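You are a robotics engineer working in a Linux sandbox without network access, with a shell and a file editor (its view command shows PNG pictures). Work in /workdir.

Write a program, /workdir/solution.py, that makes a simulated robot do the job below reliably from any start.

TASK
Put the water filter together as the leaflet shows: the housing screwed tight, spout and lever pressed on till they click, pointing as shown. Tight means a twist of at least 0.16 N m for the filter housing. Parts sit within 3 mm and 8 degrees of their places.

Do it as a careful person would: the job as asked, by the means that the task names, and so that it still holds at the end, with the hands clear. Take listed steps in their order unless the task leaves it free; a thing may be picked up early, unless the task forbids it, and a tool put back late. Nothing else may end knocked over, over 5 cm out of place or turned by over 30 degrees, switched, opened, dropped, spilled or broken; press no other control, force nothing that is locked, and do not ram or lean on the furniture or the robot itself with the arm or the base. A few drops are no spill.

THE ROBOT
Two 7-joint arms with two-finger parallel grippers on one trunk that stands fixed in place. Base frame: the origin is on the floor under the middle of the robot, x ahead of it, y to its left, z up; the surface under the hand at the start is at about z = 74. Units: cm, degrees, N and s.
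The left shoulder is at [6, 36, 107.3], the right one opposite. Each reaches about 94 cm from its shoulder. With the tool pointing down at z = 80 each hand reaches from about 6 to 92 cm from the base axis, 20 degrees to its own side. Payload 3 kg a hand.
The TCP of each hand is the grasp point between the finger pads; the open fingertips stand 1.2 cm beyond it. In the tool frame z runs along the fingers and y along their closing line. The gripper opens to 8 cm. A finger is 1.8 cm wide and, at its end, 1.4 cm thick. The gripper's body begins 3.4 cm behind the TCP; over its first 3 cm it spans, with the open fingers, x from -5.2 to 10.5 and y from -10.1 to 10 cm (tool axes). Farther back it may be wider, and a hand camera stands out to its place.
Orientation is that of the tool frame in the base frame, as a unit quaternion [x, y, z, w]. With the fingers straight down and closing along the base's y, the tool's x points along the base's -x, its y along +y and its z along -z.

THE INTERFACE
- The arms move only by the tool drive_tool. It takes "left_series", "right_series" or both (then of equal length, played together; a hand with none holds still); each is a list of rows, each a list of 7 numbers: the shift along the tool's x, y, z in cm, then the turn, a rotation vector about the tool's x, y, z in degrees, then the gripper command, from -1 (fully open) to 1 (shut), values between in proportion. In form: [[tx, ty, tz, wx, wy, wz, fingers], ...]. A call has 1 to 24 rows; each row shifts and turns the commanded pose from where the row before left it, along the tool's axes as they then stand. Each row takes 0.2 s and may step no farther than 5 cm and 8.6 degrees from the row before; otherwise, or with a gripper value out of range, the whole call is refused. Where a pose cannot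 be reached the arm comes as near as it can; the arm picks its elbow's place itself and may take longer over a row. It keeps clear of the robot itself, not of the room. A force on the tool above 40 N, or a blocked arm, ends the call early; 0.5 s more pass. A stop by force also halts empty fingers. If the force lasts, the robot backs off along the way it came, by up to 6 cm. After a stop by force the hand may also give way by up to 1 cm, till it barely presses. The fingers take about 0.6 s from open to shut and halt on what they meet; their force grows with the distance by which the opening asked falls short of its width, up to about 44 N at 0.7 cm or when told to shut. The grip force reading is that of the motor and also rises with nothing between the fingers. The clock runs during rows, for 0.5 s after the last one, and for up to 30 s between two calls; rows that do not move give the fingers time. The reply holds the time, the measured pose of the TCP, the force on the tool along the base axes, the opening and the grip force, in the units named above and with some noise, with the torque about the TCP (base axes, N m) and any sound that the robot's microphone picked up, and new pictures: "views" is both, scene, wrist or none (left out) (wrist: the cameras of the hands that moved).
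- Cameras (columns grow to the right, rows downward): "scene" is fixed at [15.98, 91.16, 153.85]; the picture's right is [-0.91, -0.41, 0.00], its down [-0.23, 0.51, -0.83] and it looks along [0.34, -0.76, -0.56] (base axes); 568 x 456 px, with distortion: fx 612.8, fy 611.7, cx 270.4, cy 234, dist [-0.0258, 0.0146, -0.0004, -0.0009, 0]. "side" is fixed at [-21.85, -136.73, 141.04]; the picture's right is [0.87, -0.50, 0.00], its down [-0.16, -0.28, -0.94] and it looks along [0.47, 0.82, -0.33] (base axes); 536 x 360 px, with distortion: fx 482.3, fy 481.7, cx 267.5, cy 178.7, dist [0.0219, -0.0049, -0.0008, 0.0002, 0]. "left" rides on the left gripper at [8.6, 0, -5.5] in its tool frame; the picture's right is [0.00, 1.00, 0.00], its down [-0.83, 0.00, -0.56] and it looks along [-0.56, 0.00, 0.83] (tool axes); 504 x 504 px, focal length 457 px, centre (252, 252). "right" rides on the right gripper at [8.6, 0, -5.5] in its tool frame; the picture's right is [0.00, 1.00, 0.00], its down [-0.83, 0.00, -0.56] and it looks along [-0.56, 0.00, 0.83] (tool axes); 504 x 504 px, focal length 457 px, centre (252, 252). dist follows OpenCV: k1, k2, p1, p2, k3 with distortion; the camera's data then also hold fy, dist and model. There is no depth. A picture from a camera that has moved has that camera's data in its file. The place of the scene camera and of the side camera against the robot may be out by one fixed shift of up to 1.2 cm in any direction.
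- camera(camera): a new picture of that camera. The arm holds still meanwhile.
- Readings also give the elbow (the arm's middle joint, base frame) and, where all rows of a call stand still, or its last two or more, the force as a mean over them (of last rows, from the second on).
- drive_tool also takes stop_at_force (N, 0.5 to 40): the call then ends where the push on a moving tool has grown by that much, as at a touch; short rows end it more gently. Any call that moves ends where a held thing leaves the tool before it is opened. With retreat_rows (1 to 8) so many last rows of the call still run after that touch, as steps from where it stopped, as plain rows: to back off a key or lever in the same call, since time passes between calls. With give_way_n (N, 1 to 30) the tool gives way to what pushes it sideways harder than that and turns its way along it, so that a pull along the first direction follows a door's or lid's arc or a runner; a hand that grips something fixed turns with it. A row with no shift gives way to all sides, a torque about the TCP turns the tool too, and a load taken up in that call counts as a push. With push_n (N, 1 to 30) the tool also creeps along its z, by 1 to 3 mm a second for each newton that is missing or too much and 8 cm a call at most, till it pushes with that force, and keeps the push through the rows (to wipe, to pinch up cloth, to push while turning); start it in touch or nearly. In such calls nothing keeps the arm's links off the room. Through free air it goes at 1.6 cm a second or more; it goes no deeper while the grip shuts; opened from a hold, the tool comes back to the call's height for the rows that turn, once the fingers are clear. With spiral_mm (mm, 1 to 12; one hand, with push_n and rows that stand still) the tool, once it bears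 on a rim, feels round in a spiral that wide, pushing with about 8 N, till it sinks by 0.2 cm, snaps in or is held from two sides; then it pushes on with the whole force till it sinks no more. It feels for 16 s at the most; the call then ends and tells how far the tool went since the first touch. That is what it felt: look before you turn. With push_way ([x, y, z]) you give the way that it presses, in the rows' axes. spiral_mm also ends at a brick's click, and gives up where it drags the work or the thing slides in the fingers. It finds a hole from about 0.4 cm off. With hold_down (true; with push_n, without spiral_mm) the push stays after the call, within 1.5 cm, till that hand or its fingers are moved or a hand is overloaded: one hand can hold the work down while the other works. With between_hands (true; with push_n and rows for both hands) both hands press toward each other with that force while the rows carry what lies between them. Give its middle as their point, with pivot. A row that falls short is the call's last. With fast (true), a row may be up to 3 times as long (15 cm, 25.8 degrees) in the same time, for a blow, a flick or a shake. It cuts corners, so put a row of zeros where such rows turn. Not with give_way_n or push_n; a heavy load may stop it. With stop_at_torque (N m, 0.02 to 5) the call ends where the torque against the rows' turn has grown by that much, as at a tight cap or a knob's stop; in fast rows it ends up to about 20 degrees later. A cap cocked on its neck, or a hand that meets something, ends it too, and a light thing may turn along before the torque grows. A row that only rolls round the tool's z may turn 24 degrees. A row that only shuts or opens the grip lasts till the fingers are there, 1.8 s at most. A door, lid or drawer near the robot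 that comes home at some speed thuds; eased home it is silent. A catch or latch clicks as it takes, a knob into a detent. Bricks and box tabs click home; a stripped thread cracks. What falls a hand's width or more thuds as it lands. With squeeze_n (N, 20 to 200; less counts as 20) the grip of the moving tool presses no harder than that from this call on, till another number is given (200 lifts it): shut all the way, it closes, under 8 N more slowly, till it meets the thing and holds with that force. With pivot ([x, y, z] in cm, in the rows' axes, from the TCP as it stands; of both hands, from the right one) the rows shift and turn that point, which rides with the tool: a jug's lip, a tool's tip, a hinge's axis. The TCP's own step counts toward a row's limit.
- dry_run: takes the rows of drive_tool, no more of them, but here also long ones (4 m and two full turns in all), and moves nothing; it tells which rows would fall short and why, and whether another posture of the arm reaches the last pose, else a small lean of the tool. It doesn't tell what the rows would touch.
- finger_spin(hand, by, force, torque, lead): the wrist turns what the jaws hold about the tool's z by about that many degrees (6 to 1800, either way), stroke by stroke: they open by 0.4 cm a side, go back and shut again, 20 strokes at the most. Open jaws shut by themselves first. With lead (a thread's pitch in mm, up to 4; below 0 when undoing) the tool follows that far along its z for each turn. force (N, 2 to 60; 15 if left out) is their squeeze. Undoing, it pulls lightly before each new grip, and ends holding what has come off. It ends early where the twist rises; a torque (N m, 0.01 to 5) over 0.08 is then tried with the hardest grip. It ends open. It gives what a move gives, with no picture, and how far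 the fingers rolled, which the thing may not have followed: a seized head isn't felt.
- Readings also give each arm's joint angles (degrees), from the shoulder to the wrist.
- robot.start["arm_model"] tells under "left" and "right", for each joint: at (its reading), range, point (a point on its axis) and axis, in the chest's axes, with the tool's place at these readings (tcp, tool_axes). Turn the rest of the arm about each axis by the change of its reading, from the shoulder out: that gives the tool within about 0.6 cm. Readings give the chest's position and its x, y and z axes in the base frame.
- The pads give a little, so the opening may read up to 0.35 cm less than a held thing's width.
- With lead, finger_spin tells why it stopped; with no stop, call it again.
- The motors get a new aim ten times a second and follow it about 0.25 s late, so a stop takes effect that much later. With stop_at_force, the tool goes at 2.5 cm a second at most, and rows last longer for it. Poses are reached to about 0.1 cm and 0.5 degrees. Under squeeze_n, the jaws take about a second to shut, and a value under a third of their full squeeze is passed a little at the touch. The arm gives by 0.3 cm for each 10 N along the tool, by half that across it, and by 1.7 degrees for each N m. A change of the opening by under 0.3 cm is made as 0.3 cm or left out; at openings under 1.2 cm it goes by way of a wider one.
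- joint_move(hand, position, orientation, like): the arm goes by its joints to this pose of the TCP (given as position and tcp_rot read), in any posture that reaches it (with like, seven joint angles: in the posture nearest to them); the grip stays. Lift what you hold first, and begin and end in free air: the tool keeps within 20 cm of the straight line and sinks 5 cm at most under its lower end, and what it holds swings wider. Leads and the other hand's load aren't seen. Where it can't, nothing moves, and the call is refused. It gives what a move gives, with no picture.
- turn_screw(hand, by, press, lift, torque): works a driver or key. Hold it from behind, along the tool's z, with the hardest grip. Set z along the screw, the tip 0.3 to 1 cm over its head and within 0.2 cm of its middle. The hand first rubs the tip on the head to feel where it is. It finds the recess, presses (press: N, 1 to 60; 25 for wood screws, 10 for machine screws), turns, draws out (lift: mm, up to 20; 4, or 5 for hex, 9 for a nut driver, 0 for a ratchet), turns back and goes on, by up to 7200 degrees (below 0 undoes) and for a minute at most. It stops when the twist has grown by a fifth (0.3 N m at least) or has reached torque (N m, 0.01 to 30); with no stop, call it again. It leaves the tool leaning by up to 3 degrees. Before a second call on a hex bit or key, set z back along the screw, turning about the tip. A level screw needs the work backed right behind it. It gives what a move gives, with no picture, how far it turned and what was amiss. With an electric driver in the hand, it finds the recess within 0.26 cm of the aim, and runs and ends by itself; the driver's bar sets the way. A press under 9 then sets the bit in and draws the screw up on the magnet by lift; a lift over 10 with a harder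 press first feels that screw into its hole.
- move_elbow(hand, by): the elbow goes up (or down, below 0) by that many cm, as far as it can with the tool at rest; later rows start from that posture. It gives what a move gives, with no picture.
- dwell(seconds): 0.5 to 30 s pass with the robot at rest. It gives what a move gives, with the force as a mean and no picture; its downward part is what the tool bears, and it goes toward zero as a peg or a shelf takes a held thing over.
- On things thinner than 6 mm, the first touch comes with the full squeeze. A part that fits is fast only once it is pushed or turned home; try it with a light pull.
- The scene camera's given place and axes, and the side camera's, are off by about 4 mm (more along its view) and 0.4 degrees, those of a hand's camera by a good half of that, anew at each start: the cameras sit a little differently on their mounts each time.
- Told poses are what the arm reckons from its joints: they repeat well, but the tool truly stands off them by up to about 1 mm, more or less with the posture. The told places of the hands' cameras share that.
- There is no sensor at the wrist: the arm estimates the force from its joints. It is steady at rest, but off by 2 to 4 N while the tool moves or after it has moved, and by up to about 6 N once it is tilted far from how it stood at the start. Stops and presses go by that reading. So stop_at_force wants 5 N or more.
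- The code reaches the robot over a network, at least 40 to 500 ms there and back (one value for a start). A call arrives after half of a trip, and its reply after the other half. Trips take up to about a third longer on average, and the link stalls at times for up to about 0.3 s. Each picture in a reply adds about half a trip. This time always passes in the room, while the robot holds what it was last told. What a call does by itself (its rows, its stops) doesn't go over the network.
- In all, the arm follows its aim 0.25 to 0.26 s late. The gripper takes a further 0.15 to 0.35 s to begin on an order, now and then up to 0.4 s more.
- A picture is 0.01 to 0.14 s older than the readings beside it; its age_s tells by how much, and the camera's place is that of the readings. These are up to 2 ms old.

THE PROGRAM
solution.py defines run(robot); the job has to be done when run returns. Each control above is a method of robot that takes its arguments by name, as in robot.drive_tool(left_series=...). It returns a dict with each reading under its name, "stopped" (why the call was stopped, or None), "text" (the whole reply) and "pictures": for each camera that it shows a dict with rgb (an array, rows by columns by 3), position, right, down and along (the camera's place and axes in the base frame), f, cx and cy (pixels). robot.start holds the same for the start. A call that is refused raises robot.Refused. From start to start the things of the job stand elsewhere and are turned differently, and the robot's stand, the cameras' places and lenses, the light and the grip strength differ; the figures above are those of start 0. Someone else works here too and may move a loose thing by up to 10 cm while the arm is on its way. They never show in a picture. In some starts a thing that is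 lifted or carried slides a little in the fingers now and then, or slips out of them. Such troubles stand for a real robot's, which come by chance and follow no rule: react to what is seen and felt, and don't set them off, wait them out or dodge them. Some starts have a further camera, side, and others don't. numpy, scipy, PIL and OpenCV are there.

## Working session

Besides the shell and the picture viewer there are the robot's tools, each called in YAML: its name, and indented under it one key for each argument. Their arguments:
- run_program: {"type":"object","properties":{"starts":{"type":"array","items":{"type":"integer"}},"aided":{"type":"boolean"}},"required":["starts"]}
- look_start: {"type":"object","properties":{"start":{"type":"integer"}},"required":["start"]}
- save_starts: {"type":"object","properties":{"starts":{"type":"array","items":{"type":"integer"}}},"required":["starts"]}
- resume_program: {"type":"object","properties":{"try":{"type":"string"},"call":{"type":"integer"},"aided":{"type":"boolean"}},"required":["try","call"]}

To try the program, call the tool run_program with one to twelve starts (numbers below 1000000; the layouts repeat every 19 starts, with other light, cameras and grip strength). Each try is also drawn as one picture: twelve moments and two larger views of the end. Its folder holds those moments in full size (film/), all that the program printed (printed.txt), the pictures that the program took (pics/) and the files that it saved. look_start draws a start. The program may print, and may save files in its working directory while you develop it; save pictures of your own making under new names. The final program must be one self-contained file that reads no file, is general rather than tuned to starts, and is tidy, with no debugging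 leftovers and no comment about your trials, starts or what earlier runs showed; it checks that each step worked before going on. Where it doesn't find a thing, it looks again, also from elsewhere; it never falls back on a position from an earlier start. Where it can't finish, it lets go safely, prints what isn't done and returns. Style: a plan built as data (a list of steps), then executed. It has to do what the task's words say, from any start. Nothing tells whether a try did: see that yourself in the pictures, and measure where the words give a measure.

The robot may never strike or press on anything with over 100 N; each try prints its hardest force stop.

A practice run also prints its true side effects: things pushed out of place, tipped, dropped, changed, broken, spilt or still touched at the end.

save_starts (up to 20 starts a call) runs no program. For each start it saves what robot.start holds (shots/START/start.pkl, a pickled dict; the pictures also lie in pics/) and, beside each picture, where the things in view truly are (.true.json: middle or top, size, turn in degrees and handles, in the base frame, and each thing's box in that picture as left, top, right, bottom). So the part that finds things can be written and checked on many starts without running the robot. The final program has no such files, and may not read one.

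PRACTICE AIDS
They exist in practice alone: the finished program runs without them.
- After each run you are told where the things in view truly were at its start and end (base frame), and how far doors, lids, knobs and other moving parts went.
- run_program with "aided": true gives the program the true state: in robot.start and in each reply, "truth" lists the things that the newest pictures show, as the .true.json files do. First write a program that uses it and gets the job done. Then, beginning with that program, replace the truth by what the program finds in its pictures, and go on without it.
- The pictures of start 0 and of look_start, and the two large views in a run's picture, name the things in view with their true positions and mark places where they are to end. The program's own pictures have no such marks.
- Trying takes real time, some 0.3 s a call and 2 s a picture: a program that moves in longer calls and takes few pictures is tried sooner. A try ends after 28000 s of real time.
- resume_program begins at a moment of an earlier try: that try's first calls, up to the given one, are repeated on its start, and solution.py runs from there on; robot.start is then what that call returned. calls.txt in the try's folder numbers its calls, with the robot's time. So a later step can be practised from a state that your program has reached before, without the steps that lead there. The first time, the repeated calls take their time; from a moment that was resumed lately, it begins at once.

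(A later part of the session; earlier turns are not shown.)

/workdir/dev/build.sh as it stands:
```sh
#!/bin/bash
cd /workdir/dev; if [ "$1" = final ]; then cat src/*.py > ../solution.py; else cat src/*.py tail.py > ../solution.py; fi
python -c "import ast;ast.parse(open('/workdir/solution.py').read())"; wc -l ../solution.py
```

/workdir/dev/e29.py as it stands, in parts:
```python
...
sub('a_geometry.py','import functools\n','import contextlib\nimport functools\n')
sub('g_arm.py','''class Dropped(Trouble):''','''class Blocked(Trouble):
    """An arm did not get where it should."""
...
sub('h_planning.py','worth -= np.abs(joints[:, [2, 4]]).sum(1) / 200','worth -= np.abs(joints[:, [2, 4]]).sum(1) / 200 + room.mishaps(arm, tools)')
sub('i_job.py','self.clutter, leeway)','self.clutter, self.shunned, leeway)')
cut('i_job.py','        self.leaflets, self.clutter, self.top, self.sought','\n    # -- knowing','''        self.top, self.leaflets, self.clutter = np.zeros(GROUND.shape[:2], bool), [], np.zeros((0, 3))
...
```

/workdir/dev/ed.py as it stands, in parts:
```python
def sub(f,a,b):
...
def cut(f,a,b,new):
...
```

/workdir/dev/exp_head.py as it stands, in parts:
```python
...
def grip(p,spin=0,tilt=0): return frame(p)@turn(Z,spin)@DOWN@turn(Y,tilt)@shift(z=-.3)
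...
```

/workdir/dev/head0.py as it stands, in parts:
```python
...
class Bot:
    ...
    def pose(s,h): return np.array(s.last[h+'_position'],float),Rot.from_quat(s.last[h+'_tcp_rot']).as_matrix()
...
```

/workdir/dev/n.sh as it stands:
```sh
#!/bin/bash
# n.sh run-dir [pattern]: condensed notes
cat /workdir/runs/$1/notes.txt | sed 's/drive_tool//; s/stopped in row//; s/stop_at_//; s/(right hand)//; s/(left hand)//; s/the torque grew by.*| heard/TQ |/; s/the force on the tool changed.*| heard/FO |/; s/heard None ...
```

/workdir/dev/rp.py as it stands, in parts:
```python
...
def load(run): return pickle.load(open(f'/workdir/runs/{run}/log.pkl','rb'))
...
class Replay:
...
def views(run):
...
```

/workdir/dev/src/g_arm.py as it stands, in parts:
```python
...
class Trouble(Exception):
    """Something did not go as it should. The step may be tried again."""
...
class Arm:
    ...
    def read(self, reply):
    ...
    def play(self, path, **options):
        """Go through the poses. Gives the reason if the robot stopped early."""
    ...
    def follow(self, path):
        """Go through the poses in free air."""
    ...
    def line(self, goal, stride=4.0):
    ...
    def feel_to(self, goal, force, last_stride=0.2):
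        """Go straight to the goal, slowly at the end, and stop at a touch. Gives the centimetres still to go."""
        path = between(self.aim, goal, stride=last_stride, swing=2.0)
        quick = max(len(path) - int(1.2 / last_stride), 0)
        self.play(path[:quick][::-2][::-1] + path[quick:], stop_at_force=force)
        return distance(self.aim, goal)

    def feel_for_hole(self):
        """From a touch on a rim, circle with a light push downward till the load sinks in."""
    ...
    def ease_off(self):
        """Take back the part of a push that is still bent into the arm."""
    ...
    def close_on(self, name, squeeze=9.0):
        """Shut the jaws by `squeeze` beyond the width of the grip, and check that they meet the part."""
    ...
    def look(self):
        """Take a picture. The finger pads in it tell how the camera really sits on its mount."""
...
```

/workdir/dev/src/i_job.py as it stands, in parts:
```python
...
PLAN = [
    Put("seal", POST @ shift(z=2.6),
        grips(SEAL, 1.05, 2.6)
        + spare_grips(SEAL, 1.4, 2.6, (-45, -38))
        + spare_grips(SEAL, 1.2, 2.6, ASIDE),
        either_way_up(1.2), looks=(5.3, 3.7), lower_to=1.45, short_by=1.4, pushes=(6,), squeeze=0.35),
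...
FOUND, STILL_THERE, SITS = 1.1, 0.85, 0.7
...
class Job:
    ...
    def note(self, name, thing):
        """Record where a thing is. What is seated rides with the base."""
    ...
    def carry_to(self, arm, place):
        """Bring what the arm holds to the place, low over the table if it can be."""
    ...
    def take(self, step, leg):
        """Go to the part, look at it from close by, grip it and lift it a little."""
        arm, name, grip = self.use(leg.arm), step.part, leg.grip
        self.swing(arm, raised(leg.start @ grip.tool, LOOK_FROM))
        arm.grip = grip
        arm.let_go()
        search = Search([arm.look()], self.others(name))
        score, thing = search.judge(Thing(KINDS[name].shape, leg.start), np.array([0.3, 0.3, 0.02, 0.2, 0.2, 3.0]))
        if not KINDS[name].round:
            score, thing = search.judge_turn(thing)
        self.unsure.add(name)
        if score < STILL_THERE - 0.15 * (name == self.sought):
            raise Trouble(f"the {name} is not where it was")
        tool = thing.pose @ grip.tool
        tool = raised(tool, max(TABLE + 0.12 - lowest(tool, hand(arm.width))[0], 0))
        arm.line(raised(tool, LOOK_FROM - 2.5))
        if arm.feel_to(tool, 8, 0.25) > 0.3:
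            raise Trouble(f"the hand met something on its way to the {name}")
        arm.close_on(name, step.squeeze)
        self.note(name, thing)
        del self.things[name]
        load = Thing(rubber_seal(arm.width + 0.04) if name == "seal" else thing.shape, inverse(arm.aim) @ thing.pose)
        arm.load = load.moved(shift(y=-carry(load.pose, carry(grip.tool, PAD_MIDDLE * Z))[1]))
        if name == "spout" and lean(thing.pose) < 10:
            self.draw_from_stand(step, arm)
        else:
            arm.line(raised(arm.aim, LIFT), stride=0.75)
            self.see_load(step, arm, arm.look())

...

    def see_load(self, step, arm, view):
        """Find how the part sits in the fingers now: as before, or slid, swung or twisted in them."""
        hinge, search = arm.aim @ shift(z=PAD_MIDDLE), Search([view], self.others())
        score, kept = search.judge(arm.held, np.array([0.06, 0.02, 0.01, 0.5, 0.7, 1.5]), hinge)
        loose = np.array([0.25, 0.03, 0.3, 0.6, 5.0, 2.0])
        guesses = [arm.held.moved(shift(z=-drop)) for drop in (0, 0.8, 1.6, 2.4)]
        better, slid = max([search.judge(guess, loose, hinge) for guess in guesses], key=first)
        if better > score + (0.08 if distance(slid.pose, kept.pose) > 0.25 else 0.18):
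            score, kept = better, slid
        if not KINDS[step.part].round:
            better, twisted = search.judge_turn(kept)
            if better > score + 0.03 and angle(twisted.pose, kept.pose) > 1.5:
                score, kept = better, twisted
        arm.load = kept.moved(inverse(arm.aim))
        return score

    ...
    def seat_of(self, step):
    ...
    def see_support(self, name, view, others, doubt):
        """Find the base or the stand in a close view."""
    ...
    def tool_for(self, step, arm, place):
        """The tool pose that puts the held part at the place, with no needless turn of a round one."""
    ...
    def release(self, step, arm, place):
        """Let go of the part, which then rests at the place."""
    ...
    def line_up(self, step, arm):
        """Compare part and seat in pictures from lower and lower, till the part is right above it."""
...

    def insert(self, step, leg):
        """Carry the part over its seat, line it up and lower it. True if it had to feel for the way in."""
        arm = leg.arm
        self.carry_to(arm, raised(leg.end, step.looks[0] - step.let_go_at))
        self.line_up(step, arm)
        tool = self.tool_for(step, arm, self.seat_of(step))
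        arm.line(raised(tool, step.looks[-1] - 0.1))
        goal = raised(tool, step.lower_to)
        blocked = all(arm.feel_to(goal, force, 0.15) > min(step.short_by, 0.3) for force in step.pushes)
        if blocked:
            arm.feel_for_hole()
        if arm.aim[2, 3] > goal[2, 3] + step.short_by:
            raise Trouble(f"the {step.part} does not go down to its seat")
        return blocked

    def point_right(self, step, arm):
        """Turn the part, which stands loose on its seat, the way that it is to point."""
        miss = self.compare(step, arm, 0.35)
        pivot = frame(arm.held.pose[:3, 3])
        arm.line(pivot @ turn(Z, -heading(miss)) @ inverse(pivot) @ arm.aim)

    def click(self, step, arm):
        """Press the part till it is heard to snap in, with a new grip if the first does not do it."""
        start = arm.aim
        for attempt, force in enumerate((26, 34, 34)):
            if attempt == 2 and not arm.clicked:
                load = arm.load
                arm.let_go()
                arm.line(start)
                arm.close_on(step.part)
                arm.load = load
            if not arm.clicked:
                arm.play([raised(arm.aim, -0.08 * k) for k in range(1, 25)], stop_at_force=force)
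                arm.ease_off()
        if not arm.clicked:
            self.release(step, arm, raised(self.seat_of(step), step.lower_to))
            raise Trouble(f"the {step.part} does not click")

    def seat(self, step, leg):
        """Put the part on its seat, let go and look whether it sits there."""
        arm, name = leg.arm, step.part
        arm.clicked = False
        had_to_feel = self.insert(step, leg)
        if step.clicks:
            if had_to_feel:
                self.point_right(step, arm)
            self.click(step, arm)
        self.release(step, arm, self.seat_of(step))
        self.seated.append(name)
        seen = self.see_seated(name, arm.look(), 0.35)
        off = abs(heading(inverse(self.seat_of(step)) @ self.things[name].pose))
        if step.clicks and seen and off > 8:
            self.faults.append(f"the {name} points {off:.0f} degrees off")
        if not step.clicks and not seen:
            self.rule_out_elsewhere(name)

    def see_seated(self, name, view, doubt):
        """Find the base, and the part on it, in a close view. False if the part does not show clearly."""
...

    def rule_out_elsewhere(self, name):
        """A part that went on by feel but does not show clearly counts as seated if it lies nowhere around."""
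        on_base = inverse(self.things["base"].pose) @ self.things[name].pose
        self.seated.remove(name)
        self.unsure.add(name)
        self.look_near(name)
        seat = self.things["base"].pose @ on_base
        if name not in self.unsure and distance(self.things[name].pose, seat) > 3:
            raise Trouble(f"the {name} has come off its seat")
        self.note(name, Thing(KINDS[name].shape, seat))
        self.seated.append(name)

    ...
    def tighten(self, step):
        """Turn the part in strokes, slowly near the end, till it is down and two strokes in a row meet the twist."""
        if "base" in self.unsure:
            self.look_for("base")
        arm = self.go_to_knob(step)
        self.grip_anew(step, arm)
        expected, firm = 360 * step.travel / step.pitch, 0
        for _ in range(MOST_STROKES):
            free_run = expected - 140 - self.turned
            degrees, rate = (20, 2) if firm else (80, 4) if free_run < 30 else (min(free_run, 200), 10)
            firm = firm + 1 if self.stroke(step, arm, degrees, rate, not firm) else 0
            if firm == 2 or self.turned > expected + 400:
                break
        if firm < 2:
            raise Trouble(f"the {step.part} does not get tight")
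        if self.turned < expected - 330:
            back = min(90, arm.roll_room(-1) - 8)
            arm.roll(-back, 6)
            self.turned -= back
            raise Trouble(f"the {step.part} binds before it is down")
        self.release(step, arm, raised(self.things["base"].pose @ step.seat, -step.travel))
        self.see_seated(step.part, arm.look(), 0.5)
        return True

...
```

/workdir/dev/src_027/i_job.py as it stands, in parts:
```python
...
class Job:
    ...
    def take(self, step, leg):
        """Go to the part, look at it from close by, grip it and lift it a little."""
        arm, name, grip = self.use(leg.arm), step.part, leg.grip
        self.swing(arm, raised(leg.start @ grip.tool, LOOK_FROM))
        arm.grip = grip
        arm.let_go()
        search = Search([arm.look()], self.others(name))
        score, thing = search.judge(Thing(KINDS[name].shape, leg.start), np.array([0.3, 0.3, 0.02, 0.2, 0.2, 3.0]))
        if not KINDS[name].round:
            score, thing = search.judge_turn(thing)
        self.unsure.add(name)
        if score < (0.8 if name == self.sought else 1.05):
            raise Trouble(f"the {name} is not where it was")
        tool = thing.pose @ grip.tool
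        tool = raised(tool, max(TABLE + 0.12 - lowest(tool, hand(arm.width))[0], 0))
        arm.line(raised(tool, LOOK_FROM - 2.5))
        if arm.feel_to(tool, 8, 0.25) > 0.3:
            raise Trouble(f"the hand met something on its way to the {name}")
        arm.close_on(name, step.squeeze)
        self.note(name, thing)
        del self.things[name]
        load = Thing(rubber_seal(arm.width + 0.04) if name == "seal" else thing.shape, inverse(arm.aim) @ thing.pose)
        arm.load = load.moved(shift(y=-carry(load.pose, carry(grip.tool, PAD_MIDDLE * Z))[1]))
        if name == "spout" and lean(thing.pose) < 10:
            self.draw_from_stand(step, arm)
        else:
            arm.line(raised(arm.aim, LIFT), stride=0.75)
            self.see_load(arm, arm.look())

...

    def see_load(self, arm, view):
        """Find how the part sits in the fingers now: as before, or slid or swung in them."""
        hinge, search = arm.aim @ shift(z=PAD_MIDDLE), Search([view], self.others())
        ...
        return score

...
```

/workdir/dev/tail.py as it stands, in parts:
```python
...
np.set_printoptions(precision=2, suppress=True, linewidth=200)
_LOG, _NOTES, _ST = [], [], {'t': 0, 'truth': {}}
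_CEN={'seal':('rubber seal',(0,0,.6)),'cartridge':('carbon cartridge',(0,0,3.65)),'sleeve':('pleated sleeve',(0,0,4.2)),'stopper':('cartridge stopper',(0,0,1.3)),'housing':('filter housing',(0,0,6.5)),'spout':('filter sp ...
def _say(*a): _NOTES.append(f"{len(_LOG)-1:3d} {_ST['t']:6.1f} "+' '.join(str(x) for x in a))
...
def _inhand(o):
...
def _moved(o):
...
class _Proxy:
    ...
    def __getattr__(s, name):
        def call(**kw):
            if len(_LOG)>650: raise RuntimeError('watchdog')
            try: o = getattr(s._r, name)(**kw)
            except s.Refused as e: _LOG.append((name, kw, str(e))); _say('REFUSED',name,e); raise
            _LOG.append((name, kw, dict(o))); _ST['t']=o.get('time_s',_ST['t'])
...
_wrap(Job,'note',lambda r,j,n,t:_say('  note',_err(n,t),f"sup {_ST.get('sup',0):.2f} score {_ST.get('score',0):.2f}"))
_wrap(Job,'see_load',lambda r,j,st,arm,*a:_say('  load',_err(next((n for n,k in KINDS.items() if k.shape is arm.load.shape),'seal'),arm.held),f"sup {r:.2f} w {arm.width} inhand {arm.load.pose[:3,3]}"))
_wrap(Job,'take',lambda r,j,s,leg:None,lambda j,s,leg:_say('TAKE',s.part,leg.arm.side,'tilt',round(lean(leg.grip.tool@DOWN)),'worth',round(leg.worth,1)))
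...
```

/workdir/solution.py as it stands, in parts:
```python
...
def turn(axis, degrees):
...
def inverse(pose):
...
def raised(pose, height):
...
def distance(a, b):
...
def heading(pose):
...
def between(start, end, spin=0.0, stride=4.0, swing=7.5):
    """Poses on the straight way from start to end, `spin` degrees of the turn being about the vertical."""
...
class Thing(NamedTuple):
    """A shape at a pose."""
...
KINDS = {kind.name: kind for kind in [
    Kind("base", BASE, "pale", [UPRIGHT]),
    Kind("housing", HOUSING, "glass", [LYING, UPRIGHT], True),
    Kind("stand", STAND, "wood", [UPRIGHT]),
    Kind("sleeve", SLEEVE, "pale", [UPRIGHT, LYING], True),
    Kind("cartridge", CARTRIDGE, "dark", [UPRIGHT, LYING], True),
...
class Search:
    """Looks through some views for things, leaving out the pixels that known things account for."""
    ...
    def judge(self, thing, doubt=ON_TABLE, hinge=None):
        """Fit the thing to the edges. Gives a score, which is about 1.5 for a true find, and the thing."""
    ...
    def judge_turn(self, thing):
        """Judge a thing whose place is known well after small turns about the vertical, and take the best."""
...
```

```bash
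cd /workdir/dev; for s in 62 68 71 73 76 69; do echo == $s; ./n.sh 032_start$s . 260 | awk '/TAKE spout/{p=1} /TAKE lever/{if(p)exit} p' | grep -E '\*|CLICK|POINT|SLID|TROUBLE|MOVED|SEEN|note spout|load spout| SEAT' | sed 's/j7 [-0-9.]* //; s/sup .*//' | tail -n 11| cut -c1-200; done
```

```text
== 62
176  329.3   note spout [ 38.64 -23.47  81.1 ] h-80.5 l3.0 ERR [ 0.04  0.03 -0.  ] Y -81.0 tilt 3 
178  331.8   load spout [ 38.37 -23.24  83.42] h-84.5 l0.2 ERR [-0.13 -0.04  0.02] Y -81.0 tilt 0 
178  331.8 SEAT
180  336.1   load spout [ 58.2  -12.05  86.98] h-73.9 l0.3 ERR [-0.1  -0.05 -0.02] Y -70.0 tilt 1 
183  339.7   load spout [ 58.2  -12.08  85.08] h-73.9 l0.3 ERR [-0.1  -0.08 -0.02] Y -70.0 tilt 1 
185  343.4    *  {'force': 6} |  6 : FO  z 87.05 F [0.7, 0.8, -0.6] T [-0.09, 0.12, 0.02] w 0.87 base [55.2, -5.0] -74.0 spout [ 7.7  1.9 10.2] y4 t0
186  345.4 CLICK
187  349.7    *  {'force': 26} |  18 : FO | snap z 85.88 F [-0.8, 1.7, 1.9] T [0.01, -0.07, 0.15] w 0.9 base [55.2, -5.0] -74.0 spout [7.6 2.  9. ] y4 t0
188  350.5   note spout [ 58.21 -12.1   82.97] h-74.0 l0.0 ERR [-0.09 -0.1  -2.13] Y -70.0 tilt 1 
191  353.4   note spout [ 58.43 -12.1   82.94] h-69.7 l0.5 ERR [ 0.13 -0.1  -0.06] Y -70.0 tilt 0 
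== 68
171  366.5   note spout [ 50.42 -33.82  81.09] h-54.6 l3.0 ERR [-0.08  0.08 -0.01] Y -54.0 tilt 3 
173  369.4   load spout [ 50.11 -33.74  83.38] h-58.9 l0.0 ERR [-0.19 -0.04 -0.02] Y -54.0 tilt 1 
173  369.4 SEAT
175  374.7   load spout [58.47 -8.12 86.99] h7.7 l0.1 ERR [-0.03 -0.12 -0.01] Y 12.0 tilt 1 
178  379.2   load spout [58.38 -7.98 85.08] h7.7 l0.0 ERR [-0.02 -0.08 -0.02] Y 12.0 tilt 1 
180  384.7 CLICK
181  388.8    *  {'force': 26} |  16 : FO | snap z 85.93 F [-0.1, 0.7, 0.8] T [-0.08, -0.2, 0.04] w 0.9 base [51.0, -10.0] 8.0 spout [7.7 1.9 9. ] y4 t0
182  389.9   note spout [58.43 -8.04 82.97] h7.8 l0.0 ERR [ 0.03 -0.14 -2.13] Y 12.0 tilt 1 
185  393.3   note spout [58.41 -7.9  83.05] h11.6 l0.3 ERR [-0.09 -0.    0.05] Y 12.0 tilt 0 
== 71
178  347.4   note spout [ 32.17 -32.63  81.1 ] h-105.7 l3.0 ERR [-0.13 -0.03  0.  ] Y -105.0 tilt 3 
180  349.9   load spout [ 31.92 -32.22  83.37] h-113.7 l0.7 ERR [-0.38  0.08  0.07] Y -105.0 tilt 1 
180  349.9 SEAT
182  354.8   load spout [ 52.5  -16.03  87.01] h-96.9 l0.3 ERR [-0.4  -0.03  0.01] Y -88.0 tilt 1 
185  358.8   load spout [ 52.35 -16.1   85.09] h-96.9 l0.2 ERR [-0.45  0.    0.09] Y -88.0 tilt 0 
187  362.7    *  {'force': 6} |  5 : FO  z 87.13 F [0.4, 0.8, -0.6] T [-0.05, 0.05, 0.09] w 0.91 base [52.4, -8.3] -97.0 spout [ 7.7  2.3 10.3] y9 t0
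188  365.1 CLICK
189  369.6    *  {'force': 26} |  19 : FO | snap z 85.89 F [2.2, 2.0, 0.7] T [-0.17, 0.1, 0.15] w 0.91 base [52.4, -8.3] -97.0 spout [7.6 2.2 9. ] y9 t0
190  370.6   note spout [ 52.41 -16.05  82.97] h-96.6 l0.0 ERR [-0.39  0.05 -2.03] Y -88.0 tilt 0 
193  373.7   note spout [ 52.75 -16.11  82.96] h-88.4 l0.2 ERR [-0.05 -0.11 -0.04] Y -88.0 tilt 0 
== 73
179  307.8   note spout [ 54.25 -17.55  81.1 ] h-81.4 l3.0 ERR [-0.05  0.05 -0.  ] Y -82.0 tilt 3 
181  310.2   load spout [ 54.02 -17.28  83.48] h-85.6 l0.2 ERR [-0.18  0.12  0.08] Y -82.0 tilt 0 
181  310.2 SEAT
184  320.6   load spout [56.75 15.51 86.95] h97.1 l0.3 ERR [0.15 0.01 0.05] Y 101.0 tilt 0 
187  323.9   load spout [56.89 15.45 85.03] h97.9 l0.5 ERR [ 0.19 -0.05  0.03] Y 102.0 tilt 0 
189  328.1 CLICK
190  332.8    *  {'force': 26} |  20 : FO | snap z 85.93 F [0.0, -3.1, 2.7] T [0.09, 0.19, -0.18] w 0.9 base [58.8, 8.0] 98.0 spout [7.6 1.9 9. ] y4 t0
191  333.5   note spout [56.86 15.48 82.97] h97.7 l0.0 ERR [ 0.16 -0.02 -2.03] Y 102.0 tilt 0 
194  336.3   note spout [56.7  15.45 83.02] h101.1 l0.2 ERR [-0.    0.05  0.02] Y 102.0 tilt 0 
== 76
244  424.0   note spout [ 50.34 -25.31  81.09] h-73.5 l3.0 ERR [ 0.04 -0.01 -0.01] Y -74.0 tilt 2 
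246  426.4   load spout [ 50.27 -25.    83.47] h-73.5 l0.6 ERR [0.07 0.   0.07] Y -75.0 tilt 1 
246  426.4 SEAT
248  432.0   load spout [57.41 -3.89 86.84] h-171.1 l0.3 ERR [ 0.01 -0.39  0.04] Y 179.0 tilt 2 
251  435.5   load spout [57.24 -3.75 85.08] h-179.4 l0.3 ERR [-0.06 -0.35 -0.02] Y 171.0 tilt 1 
253  438.8    *  {'force': 6} |  5 : FO  z 87.12 F [1.6, -1.0, 0.9] T [0.23, 0.12, 0.04] w 0.88 base [65.0, -2.8] -179.0 spout [ 7.6  1.4 10.3] y-10 t1
254  441.0 CLICK
255  445.0    *  {'force': 26} |  17 : FO | snap z 85.95 F [-0.4, -0.2, 0.8] T [0.18, 0.11, 0.15] w 0.88 base [64.9, -2.8] -179.0 spout [7.6 1.4 9. ] y-10 t0
256  445.8   note spout [57.23 -3.78 82.97] h-179.4 l0.0 ERR [-0.07 -0.38 -2.13] Y 171.0 tilt 1 
259  448.5   note spout [57.23 -3.39 82.97] h170.9 l0.1 ERR [-0.07  0.01 -0.03] Y 171.0 tilt 0 
== 69
194  431.8 TROUBLE in seat a part slipped out of the left hand
234  504.0 TROUBLE in look_for the spout is not to be seen
270  579.3 TROUBLE in look_for the spout is not to be seen
306  652.7 TROUBLE in look_for the spout is not to be seen
342  728.4 TROUBLE in look_for the spout is not to be seen
378  802.8 TROUBLE in look_for the spout is not to be seen
396  841.8   note spout [ 59.61 -65.37  74.95] h-12.0 l90.0 ERR [ 21.21 -39.97  -0.65] Y -57.0 tilt 102 
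402  860.0    *  {'force': 8} |  6 : FO  z 78.6 F [-1.1, -2.7, 1.8] T [0.08, 0.16, 0.13] w 2.74 base [57.3, 2.3] 2.0 spout [-19.9 -26.1   1.6] y-59 t102
402  860.0 TROUBLE in take the hand met something on its way to the spout
441  928.3 TROUBLE in look_for the spout is not to be seen
441  928.3 TROUBLE in do the spout is not to be seen
```

```bash
cd /workdir/dev; cat r8.py; ./n.sh 032_start69 . 220 | awk '/TAKE spout/{p=1} p' | grep -vE 'note (base|stand|lever|hous)' | head -24; for s in 62 68 71 73 76; do ./n.sh 032_start$s 'load lever|note lever|\*.*lever' 260 | sed 's/j7 [-0-9.]* //; s/sup .*//' | tail -n 5| cut -c1-170; done
```

```text
exec(open('/workdir/dev/rp.py').read())
ims=[]
for a in sys.argv[1:]:
    r,ks=a.split(':');V=views(r);print(r,list(V))
    for k in ks.split(','):
        k=min(V,key=lambda j:abs(j-int(k)));im=np.ascontiguousarray(V[k].rgb[::-1,::-1]);cv2.putText(im,f'{r[-3:]}:{k}',(5,495),0,.7,(255,255,0),2);ims.append(im)
tile(ims,4)
182  406.2 TAKE spout left tilt 0 worth 4.7
191  425.5   note spout [ 39.06 -26.48  81.1 ] h-120.6 l3.0 ERR [ 0.06 -0.08 -0.  ] Y -121.0 tilt 3 sup 0.48 score 0.97
193  428.1   load spout [ 39.26 -26.23  83.45] h-120.9 l0.2 ERR [ 0.06 -0.03  0.05] Y -121.0 tilt 1 sup 1.10 w 0.9 inhand [ 0.03 -0.03  8.7 ]
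193  428.1 SEAT
194  431.8   SLID spout [ 0.33 -1.02 15.16] tilt 102 z 75.6 w 0.0
194  431.8    *  {} |  4 : the held thing left the tool; the comman |  z 93.59 F [-0.4, 1.8, 0.4] T [-0.1, -0.14, -0.05] w 0.0 j7 -57.2 base [57.3, 2.3] 2.0 spout [-19.9 -26.1   1.6] y-59 t102
194  431.8 TROUBLE in seat a part slipped out of the left hand
196  434.6 LOOK_FOR
196  434.6 LOOK_NEAR
202  443.6 SURVEY
216  468.1 SURVEY
234  504.0 TROUBLE in look_for the spout is not to be seen
234  504.0 LOOK_FOR
234  504.0 LOOK_NEAR
238  517.5 SURVEY
252  542.8 SURVEY
270  579.3 TROUBLE in look_for the spout is not to be seen
270  579.3 LOOK_FOR
270  579.3 LOOK_NEAR
274  592.4 SURVEY
288  616.9 SURVEY
306  652.7 TROUBLE in look_for the spout is not to be seen
306  652.7 LOOK_FOR
306  652.7 LOOK_NEAR
223  408.4   load lever [ 52.   -10.58  79.67] h-73.9 l0.4 ERR [-0.   -0.08 -0.23] Y -74.0 tilt 1 
225  412.4    *  {'force': 6} |  9 : FO  z 79.53 F [-2.8, -1.1, 0.0] T [0.14, -0.2, 0.26] w 2.38 base [55.2, -5.0] -74.0 lever [ 4.4 -3.6  4.8] y0 t1
227  418.0    *  {'force': 26} |  20 : FO | snap z 78.74 F [-1.6, -1.7, 2.0] T [0.16, -0.01, 0.45] w 2.38 base [55.2, -5.0] -74.0 lever [ 4.4 -3.7  4. ] y0 t0
228  419.0   note lever [ 52.05 -10.54  78.04] h-74.4 l0.0 ERR [ 0.05 -0.04 -1.86] Y -74.0 tilt 1 
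231  421.9   note lever [ 52.02 -10.6   77.95] h-72.0 l0.2 ERR [ 0.02 -0.1  -0.05] Y -75.0 tilt 0 
206  443.3    *  {'force': 26} |  21 : FO  z 78.94 F [-0.1, -1.8, -2.0] T [0.05, -0.1, 0.02] w 2.38 base [51.0, -10.1] 8.0 lever [ 4.5 -3.8  4.1] y-2 t15
208  449.3    *  {'force': 34} |  20 : FO  z 78.86 F [2.8, -3.0, -2.4] T [0.08, -0.13, -0.04] w 2.38 base [51.0, -10.0] 8.0 lever [ 4.5 -3.9  4.1] y-2 t15
213  460.1    *  {'force': 34} |  22 : FO | snap z 78.78 F [1.0, 1.5, -2.0] T [0.1, -0.25, -0.12] w 2.38 base [51.0, -10.0] 8.0 lever [ 4.5 -3.8  3.9] y-2 t4
214  461.2   note lever [ 56.08 -14.07  78.05] h7.6 l0.0 ERR [-0.02 -0.07 -1.55] Y 8.0 tilt 0 
217  464.7   note lever [ 56.04 -13.99  77.94] h5.5 l0.1 ERR [-0.06 -0.09 -0.06] Y 6.0 tilt 0 
255  493.9   load lever [ 47.25 -12.22  81.88] h-96.7 l0.3 ERR [-0.05 -0.02 -0.02] Y -97.0 tilt 1 
258  497.6   load lever [ 47.3  -12.39  79.66] h-89.2 l0.3 ERR [ 0.   -0.09  0.06] Y -97.0 tilt 0 
261  506.8    *  {'force': 26} |  18 : FO | snap z 78.71 F [0.4, 0.4, 1.0] T [-0.07, 0.08, 0.12] w 2.42 base [52.4, -8.3] -97.0 lever [ 4.4 -3.6  4. ] y-7 t0
262  507.8   note lever [ 47.29 -12.19  78.05] h-96.8 l0.0 ERR [-0.01  0.11 -1.55] Y -97.0 tilt 0 
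265  510.9   note lever [ 47.31 -12.07  77.93] h-104.0 l0.1 ERR [-0.09  0.03 -0.07] Y -104.0 tilt 0 
210  362.4   load lever [62.66 13.05 79.75] h97.3 l0.2 ERR [-0.04  0.05 -0.25] Y 98.0 tilt 0 
212  366.4    *  {'force': 6} |  9 : FO  z 79.46 F [1.1, -2.3, 3.4] T [0.14, 0.03, -0.15] w 2.39 base [58.8, 8.0] 98.0 lever [ 4.4 -3.7  4.8] y0 t0
213  371.2    *  {'force': 26} |  22 : FO | snap z 78.72 F [-0.1, 0.2, 2.5] T [-0.02, -0.17, -0.03] w 2.39 base [58.8, 8.0] 98.0 lever [ 4.5 -3.7  4. ] y0 t0
214  372.0   note lever [62.66 13.08 78.05] h97.2 l0.0 ERR [-0.04  0.08 -1.95] Y 98.0 tilt 0 
217  374.8   note lever [62.65 13.08 77.91] h97.1 l0.1 ERR [-0.05 -0.02 -0.09] Y 98.0 tilt 0 
275  475.1   load lever [60.39  1.72 79.63] h-179.4 l0.3 ERR [-0.01  0.02  0.03] Y -179.0 tilt 0 
277  478.9    *  {'force': 6} |  9 : FO  z 79.51 F [0.0, 0.6, 0.2] T [0.0, -0.2, -0.24] w 2.36 base [64.9, -2.8] -179.0 lever [ 4.4 -3.8  4.8] y1 t1
279  484.4    *  {'force': 26} |  19 : FO | snap z 78.75 F [0.9, 0.1, 0.9] T [-0.16, -0.04, -0.19] w 2.36 base [64.9, -2.8] -179.0 lever [ 4.4 -3.7  4. ] y1 t0
280  485.1   note lever [60.35  1.75 78.05] h-179.0 l0.0 ERR [-0.05  0.05 -1.55] Y -179.0 tilt 0 
283  487.9   note lever [60.32  1.73 77.93] h-178.8 l0.1 ERR [-0.08  0.03 -0.07] Y -178.0 tilt 0 
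```

```bash
cd /workdir/dev; ./n.sh 032_start68 . 260 | awk '/TAKE lever/{p=1} p' | grep -vE 'note (base|stand|hous)' | sed 's/j7 [-0-9.]* //' | cut -c1-200 | head -22; python r8.py 032_start71:185,193,258,265 032_start69:199,202 032_start68:202,217 >/dev/null
```

```text
185  393.3 TAKE lever left tilt 20 worth 3.8
194  414.2   note lever [ 31.55 -21.23  74.89] h-154.8 l0.1 ERR [-0.05 -0.03 -0.01] Y -155.0 tilt 0 sup 0.52 score 1.20
196  415.8   load lever [ 31.59 -21.23  77.08] h-154.5 l0.1 ERR [-0.01 -0.03 -0.02] Y -155.0 tilt 0 sup 1.36 w 2.38 inhand [-0.47 -0.01  1.57]
196  415.8 SEAT
199  427.0   load lever [ 56.01 -13.96  81.91] h7.5 l0.3 ERR [ 0.01 -0.06  0.01] Y 7.0 tilt 0 sup 1.38 w 2.38 inhand [-0.47 -0.01  1.57]
202  431.5   load lever [ 56.18 -14.07  79.57] h13.1 l0.2 ERR [ 0.08 -0.07 -0.03] Y 8.0 tilt 0 sup 1.41 w 2.38 inhand [-0.44 -0.02  1.6 ]
204  436.7    *  {'force': 6} |  9 : FO  z 79.47 F [0.3, -0.1, -1.3] T [0.27, 0.01, 0.0] w 2.38 base [51.0, -10.0] 8.0 lever [ 4.4 -3.8  4.8] y-6 t0
205  438.2 CLICK
206  443.3    *  {'force': 26} |  21 : FO  z 78.94 F [-0.1, -1.8, -2.0] T [0.05, -0.1, 0.02] w 2.38 base [51.0, -10.1] 8.0 lever [ 4.5 -3.8  4.1] y-2 t15
208  449.3    *  {'force': 34} |  20 : FO  z 78.86 F [2.8, -3.0, -2.4] T [0.08, -0.13, -0.04] w 2.38 base [51.0, -10.0] 8.0 lever [ 4.5 -3.9  4.1] y-2 t15
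213  460.1    *  {'force': 34} |  22 : FO | snap z 78.78 F [1.0, 1.5, -2.0] T [0.1, -0.25, -0.12] w 2.38 base [51.0, -10.0] 8.0 lever [ 4.5 -3.8  3.9] y-2 t4
214  461.2   note lever [ 56.08 -14.07  78.05] h7.6 l0.0 ERR [-0.02 -0.07 -1.55] Y 8.0 tilt 0 sup 0.49 score 1.39
217  464.7 SEE_SEATED
217  464.7   note lever [ 56.04 -13.99  77.94] h5.5 l0.1 ERR [-0.06 -0.09 -0.06] Y 6.0 tilt 0 sup 0.55 score 1.23
217  464.7   seen True
```

View /workdir/dev/m1.png

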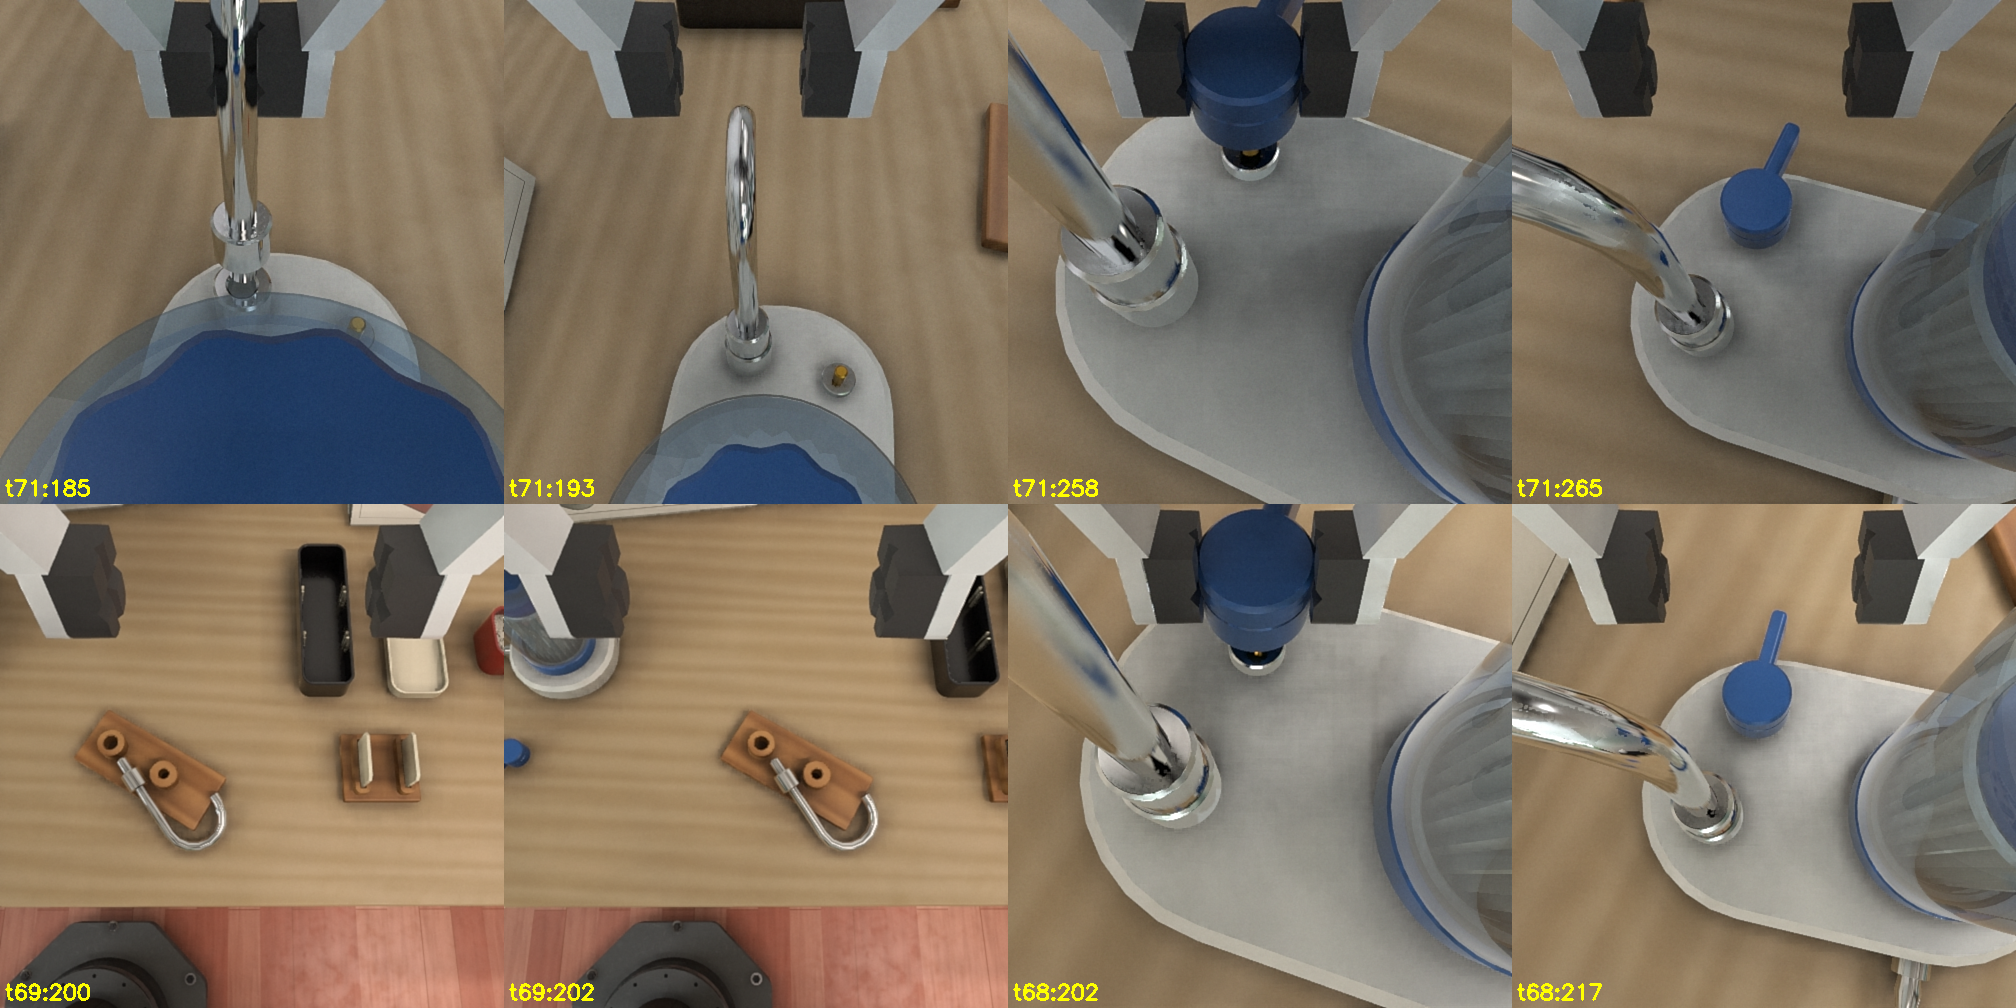

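```bash
cd /workdir/dev; cat > e30.py <<'E'
from ed import *
cut('i_job.py','''        if not KINDS[step.part].round:
            better, twisted''','''        arm.load = kept.moved''','')
s=open('src/i_job.py').read().replace('see_load(step, arm,','see_load(arm,').replace('def see_load(self, step, arm, view)','def see_load(self, arm, view)').replace('or slid, swung or twisted in them','or slid or swung in them');open('src/i_job.py','w').write(s)
sub('g_arm.py','''        return distance(self.aim, goal)
''','''        if distance(self.aim, self.pose) > 0.25:
            self.ease_off()
        return distance(self.pose, goal)
''')
cut('i_job.py','    def insert(','    def rule_out_elsewhere','''    def insert(self, step, leg):
        """Carry the part over its seat, line it up and lower it, feeling for the way in if it meets a rim."""
        arm = leg.arm
        self.carry_to(arm, raised(leg.end, step.looks[0] - step.let_go_at))
        self.line_up(step, arm)
        tool = self.tool_for(step, arm, self.seat_of(step))
        arm.line(raised(tool, step.looks[-1] - 0.1))
        goal = raised(tool, step.lower_to)
        if all(arm.feel_to(goal, force, 0.15) > min(step.short_by, 0.3) for force in step.pushes):
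            arm.feel_for_hole()
        if arm.pose[2, 3] > goal[2, 3] + step.short_by:
            raise Trouble(f"the {step.part} does not go down to its seat")

    def point_right(self, step, arm):
        """Let go of the part, which stands loose on its seat, to see which way it points; then turn it as need be."""
        in_hand = inverse(arm.load.pose)
        self.release(step, arm, raised(self.seat_of(step), step.lower_to))
        if not self.see_on_base(step.part, arm.look(), 0.35):
            self.unsure.add(step.part)
            raise Trouble(f"the {step.part} does not stand on its seat")
        seat = raised(self.seat_of(step), step.lower_to)
        off = heading(inverse(seat) @ self.things[step.part].pose)
        tool = seat @ turn(Z, off) @ arm.grip.tool
        arm.line(raised(tool, 2.5))
        if arm.feel_to(tool, 8, 0.25) > 0.3:
            raise Trouble(f"the hand met something on its way to the {step.part}")
        arm.close_on(step.part)
        if abs(off) > 1.5:
            arm.follow(between(arm.aim, seat @ arm.grip.tool, swing=2.0))

    def click(self, step, arm):
        """Press the part till it is heard to snap in."""
        for force in (26, 34):
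            if not arm.clicked:
                arm.play([raised(arm.aim, -0.08 * k) for k in range(1, 25)], stop_at_force=force)
                arm.ease_off()

    def press_home(self, step, arm):
        """Point the part and press it in, with a new grip if it does not click."""
        for _ in range(3):
            if not arm.clicked:
                self.point_right(step, arm)
                self.click(step, arm)
        if not arm.clicked:
            raise Trouble(f"the {step.part} does not click")

    def seat(self, step, leg):
        """Put the part on its seat, let go and look whether it sits there."""
        arm, name = leg.arm, step.part
        arm.clicked = False
        self.insert(step, leg)
        if step.clicks:
            self.press_home(step, arm)
        self.release(step, arm, self.seat_of(step))
        self.seated.append(name)
        seen = self.see_on_base(name, arm.look(), 0.35)
        off = abs(heading(inverse(self.seat_of(step)) @ self.things[name].pose))
        if step.clicks and seen and off > 8:
            self.faults.append(f"the {name} points {off:.0f} degrees off")
        if not step.clicks and not seen:
            self.rule_out_elsewhere(name)

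    def see_on_base(self, name, view, doubt):
        """Find the base, and the part on it, in a close view. False if the part does not show clearly."""
        on_base = inverse(self.things["base"].pose) @ self.things[name].pose
        self.see_support("base", view, [], doubt)
        search, thing = Search([view], []), Thing(KINDS[name].shape, self.things["base"].pose @ on_base)
        score, thing = search.judge(thing, np.array([0.08, 0.08, 0.15, 0.5, 0.5, 3.0]))
        if not KINDS[name].round:
            score, thing = search.judge_turn(thing)
        if score > SITS:
            self.note(name, thing)
        return score > SITS

''')
sub('i_job.py','        in_hand = inverse(arm.load.pose)\n','')
sub('i_job.py','self.see_seated(step.part, arm.look(), 0.5)','self.see_on_base(step.part, arm.look(), 0.5)')
E
python e30.py; python - <<'E'
s=open('/workdir/dev/tail.py').read()
s=s.replace('see_seated','see_on_base').replace("lambda r,j,st,arm,*a:","lambda r,j,arm,*a:")
s=s.replace("""            try: o = getattr(s._r, name)(**kw)
""","""            j=_ST.get('job');a=j and j.holder
            if a and _ST.get('part') in _DROP and name=='drive_tool' and len(kw)==1 and len(rows:=list(kw.values())[0])>=5 and np.abs(np.array(rows)[:,:3]).sum()>8:
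                _DROP.remove(_ST['part']);k=list(kw)[0];g=rows[0][6];z=a.pose[2,3];n=2
                wide=1-(a.grip.width+1.2)/4
                s._r.drive_tool(**{k:rows[:1]+[r[:6]+[wide] for r in rows[1:4]]});kw={k:[[0]*6+[g]]}
                o=dict(s._r.drive_tool(**kw));o['stopped']='the held thing left the tool';_LOG.append((name,kw,o));_say('FORCED DROP');_inhand(o);_moved(o);return o
            try: o = getattr(s._r, name)(**kw)
""")
s=s.replace("_LOG, _NOTES, _ST =","_DROP=[]\n_LOG, _NOTES, _ST =")
open('/workdir/dev/tail.py','w').write(s)
open('/workdir/dev/build.sh','w').write('''#!/bin/bash
# build.sh [final] | build.sh "drop,parts" "only,parts"
cd /workdir/dev; if [ "$1" = final ]; then cat src/*.py > ../solution.py; else cat src/*.py tail.py > ../solution.py
[ -n "$1" ] && echo "_DROP += '$1'.split(',')" >> ../solution.py
[ -n "$2" ] && echo "PLAN[:] = [s for s in PLAN if s.part in '$2'.split(',')]" >> ../solution.py; fi
python -c "import ast;ast.parse(open('/workdir/solution.py').read())"; wc -l ../solution.py
''')
E
grep -n "def release" -A6 src/i_job.py; ./n.sh 027_start62 'SLID spout|MOVED filter spout' 200
```

```text
337:    def release(self, step, arm, place):
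338-        """Let go of the part, which then rests at the place."""
339-        self.note(step.part, Thing(KINDS[step.part].shape, place))
340-        arm.let_go()
341-        arm.line(raised(arm.aim, LOOK_FROM), stride=1.5)
342-
343-    def set_down(self, step, leg):
195  351.3   SLID spout [-5.48  4.31  9.82] tilt 93 z 77.2 w 0.0
196  352.6   MOVED filter spout [ 3.3 -1.1 -2.4] to [61.2, -20.9, 74.8] tilt 93 dyaw 7.0 hand 19
```

```bash
cd /workdir/dev; cat > t1.py <<'E'
exec(open('/workdir/dev/rp.py').read())
import re
def cases(run):
    V=views(run);L=load(run);out=[]
    for line in open(f'/workdir/runs/{run}/notes.txt'):
        m=re.match(r' *(\d+) +\S+ TROUBLE in \w+ a part slipped',line)
        if not m: continue
        k=int(m[1]);ks=[j for j in V if j>k][:2];T={}
        for n,kw,o in L[:ks[-1]+1]:
            if isinstance(o,dict): T.update({t['name']:t for t in o.get('truth') or [] if 'centre' in t})
        out.append(dict(run=run,k=k,views=[dict(rgb=V[j].rgb,f=V[j].focal,c=V[j].centre,pose=V[j].pose,aim=V[j].tool,w=V[j].w) for j in ks],truth=T))
    return out
f='/workdir/dev/drops.pkl';D=pickle.load(open(f,'rb')) if os.path.exists(f) else []
for r in sys.argv[1:]:
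    D=[d for d in D if d['run']!=r]+cases(r)
pickle.dump(D,open(f,'wb'));print([(d['run'],d['k']) for d in D])
E
python t1.py 032_start69 027_start62; ./build.sh spout,lever spout,lever; python - <<'E'
import pickle
for d in pickle.load(open('/workdir/dev/drops.pkl','rb')): print(d['truth']['filter spout'])
E
```

```text
[('032_start69', 110), ('032_start69', 194), ('027_start62', 195)]
1833 ../solution.py
{'name': 'filter spout', 'centre': [39.0, -26.4, 81.1], 'size': [6.8, 1.9, 11.7], 'yaw': -121.0, 'tilt': 3, 'foot_top_z': [75.1, 87.0]}
{'name': 'filter spout', 'centre': [38.4, -25.4, 75.6], 'size': [6.8, 1.9, 11.7], 'yaw': -57.0, 'tilt': 102, 'foot_top_z': [73.2, 78.1]}
{'name': 'filter spout', 'centre': [61.2, -20.9, 74.8], 'size': [6.8, 1.9, 11.7], 'yaw': -29.0, 'tilt': 93, 'foot_top_z': [73.5, 76.1]}
```

```bash
cd /workdir/dev; for d in /workdir/runs/0*; do r=$(basename $d); [ -f $d/notes.txt ] && ./n.sh $r 'SLID|left the tool' 175 | sed "s/^/${r:0:3}_${r:9} /" | grep -E 'left the tool|w 0.0|SLID' | awk '{print}' ; done | grep -vE 'w 2\.[0-9]+$.*seal' | cut -c1-150 | tail -n 60
```

```text
019_60  46   83.7    *  {} |  8 : the held thing left the tool; the commanded pose is now the measured one |  z 88.09 F [1.4, 0.6, -0.9] T [-0.14, 0.0
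019_60  46   83.7 TROUBLE in seat the right arm did not get where it should:  8 : the held thing left the tool; the commanded pose is now the measured
019_60 <run_path>.Trouble: the right arm did not get where it should:  8 : the held thing left the tool; the commanded pose is now the measured one
021_61  22   39.3   SLID seal [-3.86  8.65  2.09] tilt 0 z 74.6 w 2.2
021_61 160  279.5   SLID housing [ 0.06 -0.11 -0.26] tilt 0 z 83.5 w 3.8
021_61 207  377.3   SLID spout [-0.02  0.13 -0.22] tilt 3 z 85.1 w 0.9
021_62 184  337.9   SLID housing [-0.06  0.09 -0.23] tilt 0 z 83.4 w 3.83
021_63  48   75.3   SLID cartridge [ 0.17 -0.03 -0.19] tilt 1 z 85.3 w 3.35
021_63 153  258.1   SLID housing [ 0.2  -0.16 -0.14] tilt 0 z 83.5 w 3.85
021_63 160  276.8   SLID housing [ 0.2  -0.13 -0.26] tilt 0 z 83.5 w 3.8
021_63 167  296.3   SLID housing [ 0.1  -0.15 -0.26] tilt 0 z 83.5 w 3.8
021_63 174  314.6   SLID housing [ 0.17 -0.15 -0.2 ] tilt 0 z 83.4 w 3.85
021_63 181  332.4   SLID housing [ 0.23 -0.12 -0.25] tilt 0 z 83.4 w 3.85
021_63 183  338.6   SLID housing [-0.25  0.04  0.  ] tilt 0 z 83.3 w 3.85
021_64  32   58.4   SLID seal [ 0.13  0.   -0.24] tilt 5 z 80.1 w 2.38
021_65  30   58.7   SLID seal [ 0.2  -0.02 -0.15] tilt 0 z 80.9 w 2.42
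021_66 169  301.1   SLID housing [ 0.35  0.02 -0.1 ] tilt 0 z 83.1 w 3.8
021_66 195  345.2   SLID spout [ 0.3   0.05 -0.02] tilt 15 z 82.6 w 0.9
021_66 196  350.7   SLID spout [ 0.32 -0.03  0.16] tilt 21 z 82.3 w 0.9
023_61  34   56.6   SLID seal [ 0.04 -0.   -0.28] tilt 3 z 80.2 w 2.38
023_63 141  233.5   SLID housing [ 0.26 -0.08 -0.25] tilt 0 z 83.5 w 3.8
023_63 147  250.3   SLID housing [ 0.19 -0.12 -0.39] tilt 0 z 83.3 w 3.8
023_63 153  269.5   SLID housing [0.32 0.18 0.5 ] tilt 0 z 83.2 w 3.8
023_63 170  300.7   SLID spout [-0.7   0.19 -0.88] tilt 19 z 88.1 w 0.9
026_63 122  196.9   SLID housing [-0.09  0.2   0.17] tilt 0 z 82.7 w 3.8
027_62 195  351.3   SLID spout [-5.48  4.31  9.82] tilt 93 z 77.2 w 0.0
027_62 195  351.3    *  {} |  8 : the held thing left the tool; the comman |  z 89.89 F [0.1, -0.2, 1.0] T [0.09, 0.01, -0.15] w 0.0 j7 -29.2 base [55
027_67 140  249.5   SLID housing [-0.08  0.04  0.25] tilt 0 z 94.4 w 3.84
027_67 218  408.3   SLID lever [-0.3   0.09  0.06] tilt 3 z 79.5 w 2.39
027_67 223  421.6   SLID lever [ 0.33 -0.01 -0.14] tilt 13 z 78.1 w 2.4
027_67 225  426.1   SLID lever [ 0.03  0.03 -0.26] tilt 1 z 82.3 w 2.4
027_67 248  468.4   SLID lever [ 0.09  0.03 -0.28] tilt 0 z 77.1 w 2.4
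027_69  47   97.2   SLID seal [ 0.11 -0.06 -0.26] tilt 14 z 79.6 w 2.54
027_72  26   55.1   SLID seal [-0.05 -0.    0.25] tilt 0 z 82.2 w 2.35
027_72 113  208.2   SLID housing [-0.27 -0.03  0.47] tilt 3 z 82.4 w 3.8
027_72 139  252.8   SLID housing [-0.08  0.02  0.36] tilt 0 z 82.8 w 3.83
027_74 179  399.9   SLID spout [-0.13  0.16 -0.77] tilt 2 z 83.1 w 0.91
027_75  33   75.8   SLID seal [ 0.12  0.08 -0.27] tilt 1 z 78.5 w 2.52
027_75 205  411.8   SLID spout [-0.13  0.27 -0.2 ] tilt 2 z 83.4 w 0.87
027_77  30   56.4   SLID seal [-0.04 -0.01  0.25] tilt 0 z 80.9 w 2.34
032_62  32   60.5   SLID seal [-0.12  0.02 -0.24] tilt 1 z 80.3 w 2.46
032_69  32   66.6   SLID seal [-0.   -0.01 -0.42] tilt 4 z 78.7 w 2.53
032_69  45   91.3   SLID cartridge [-0.02  0.01  2.14] tilt 0 z 77.7 w 3.23
032_69 110  219.0   SLID housing [-8.08 -1.67  8.19] tilt 90 z 77.6 w 0.0
032_69 110  219.0    *  {} |  5 : the held thing left the tool; the comma |  z 88.66 F [-0.2, -2.4, 1.2] T [0.18, -0.02, 0.01] w 0.0 j7 79.7 base [57.
032_69 129  284.9   SLID housing [ 0.02 -0.26  0.02] tilt 2 z 82.5 w 3.84
032_69 194  431.8   SLID spout [ 0.33 -1.02 15.16] tilt 102 z 75.6 w 0.0
032_69 194  431.8    *  {} |  4 : the held thing left the tool; the comman |  z 93.59 F [-0.4, 1.8, 0.4] T [-0.1, -0.14, -0.05] w 0.0 j7 -57.2 base [5
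032_73  33   56.6   SLID seal [ 0.09 -0.05 -0.24] tilt 2 z 78.5 w 2.5
032_76 159  258.2   SLID housing [ -3.34 -11.57  16.93] tilt 88 z 78.2 w 0.0
032_76 159  258.2    *  {} |  6 : the held thing left the tool; the comma | heard thud z 101.16 F [-1.4, -2.1, 0.8] T [0.18, -0.04, -0.01] w 0.0 j7 74
032_76 172  282.8   SLID housing [ 0.05 -0.26  0.03] tilt 90 z 79.7 w 3.84
```

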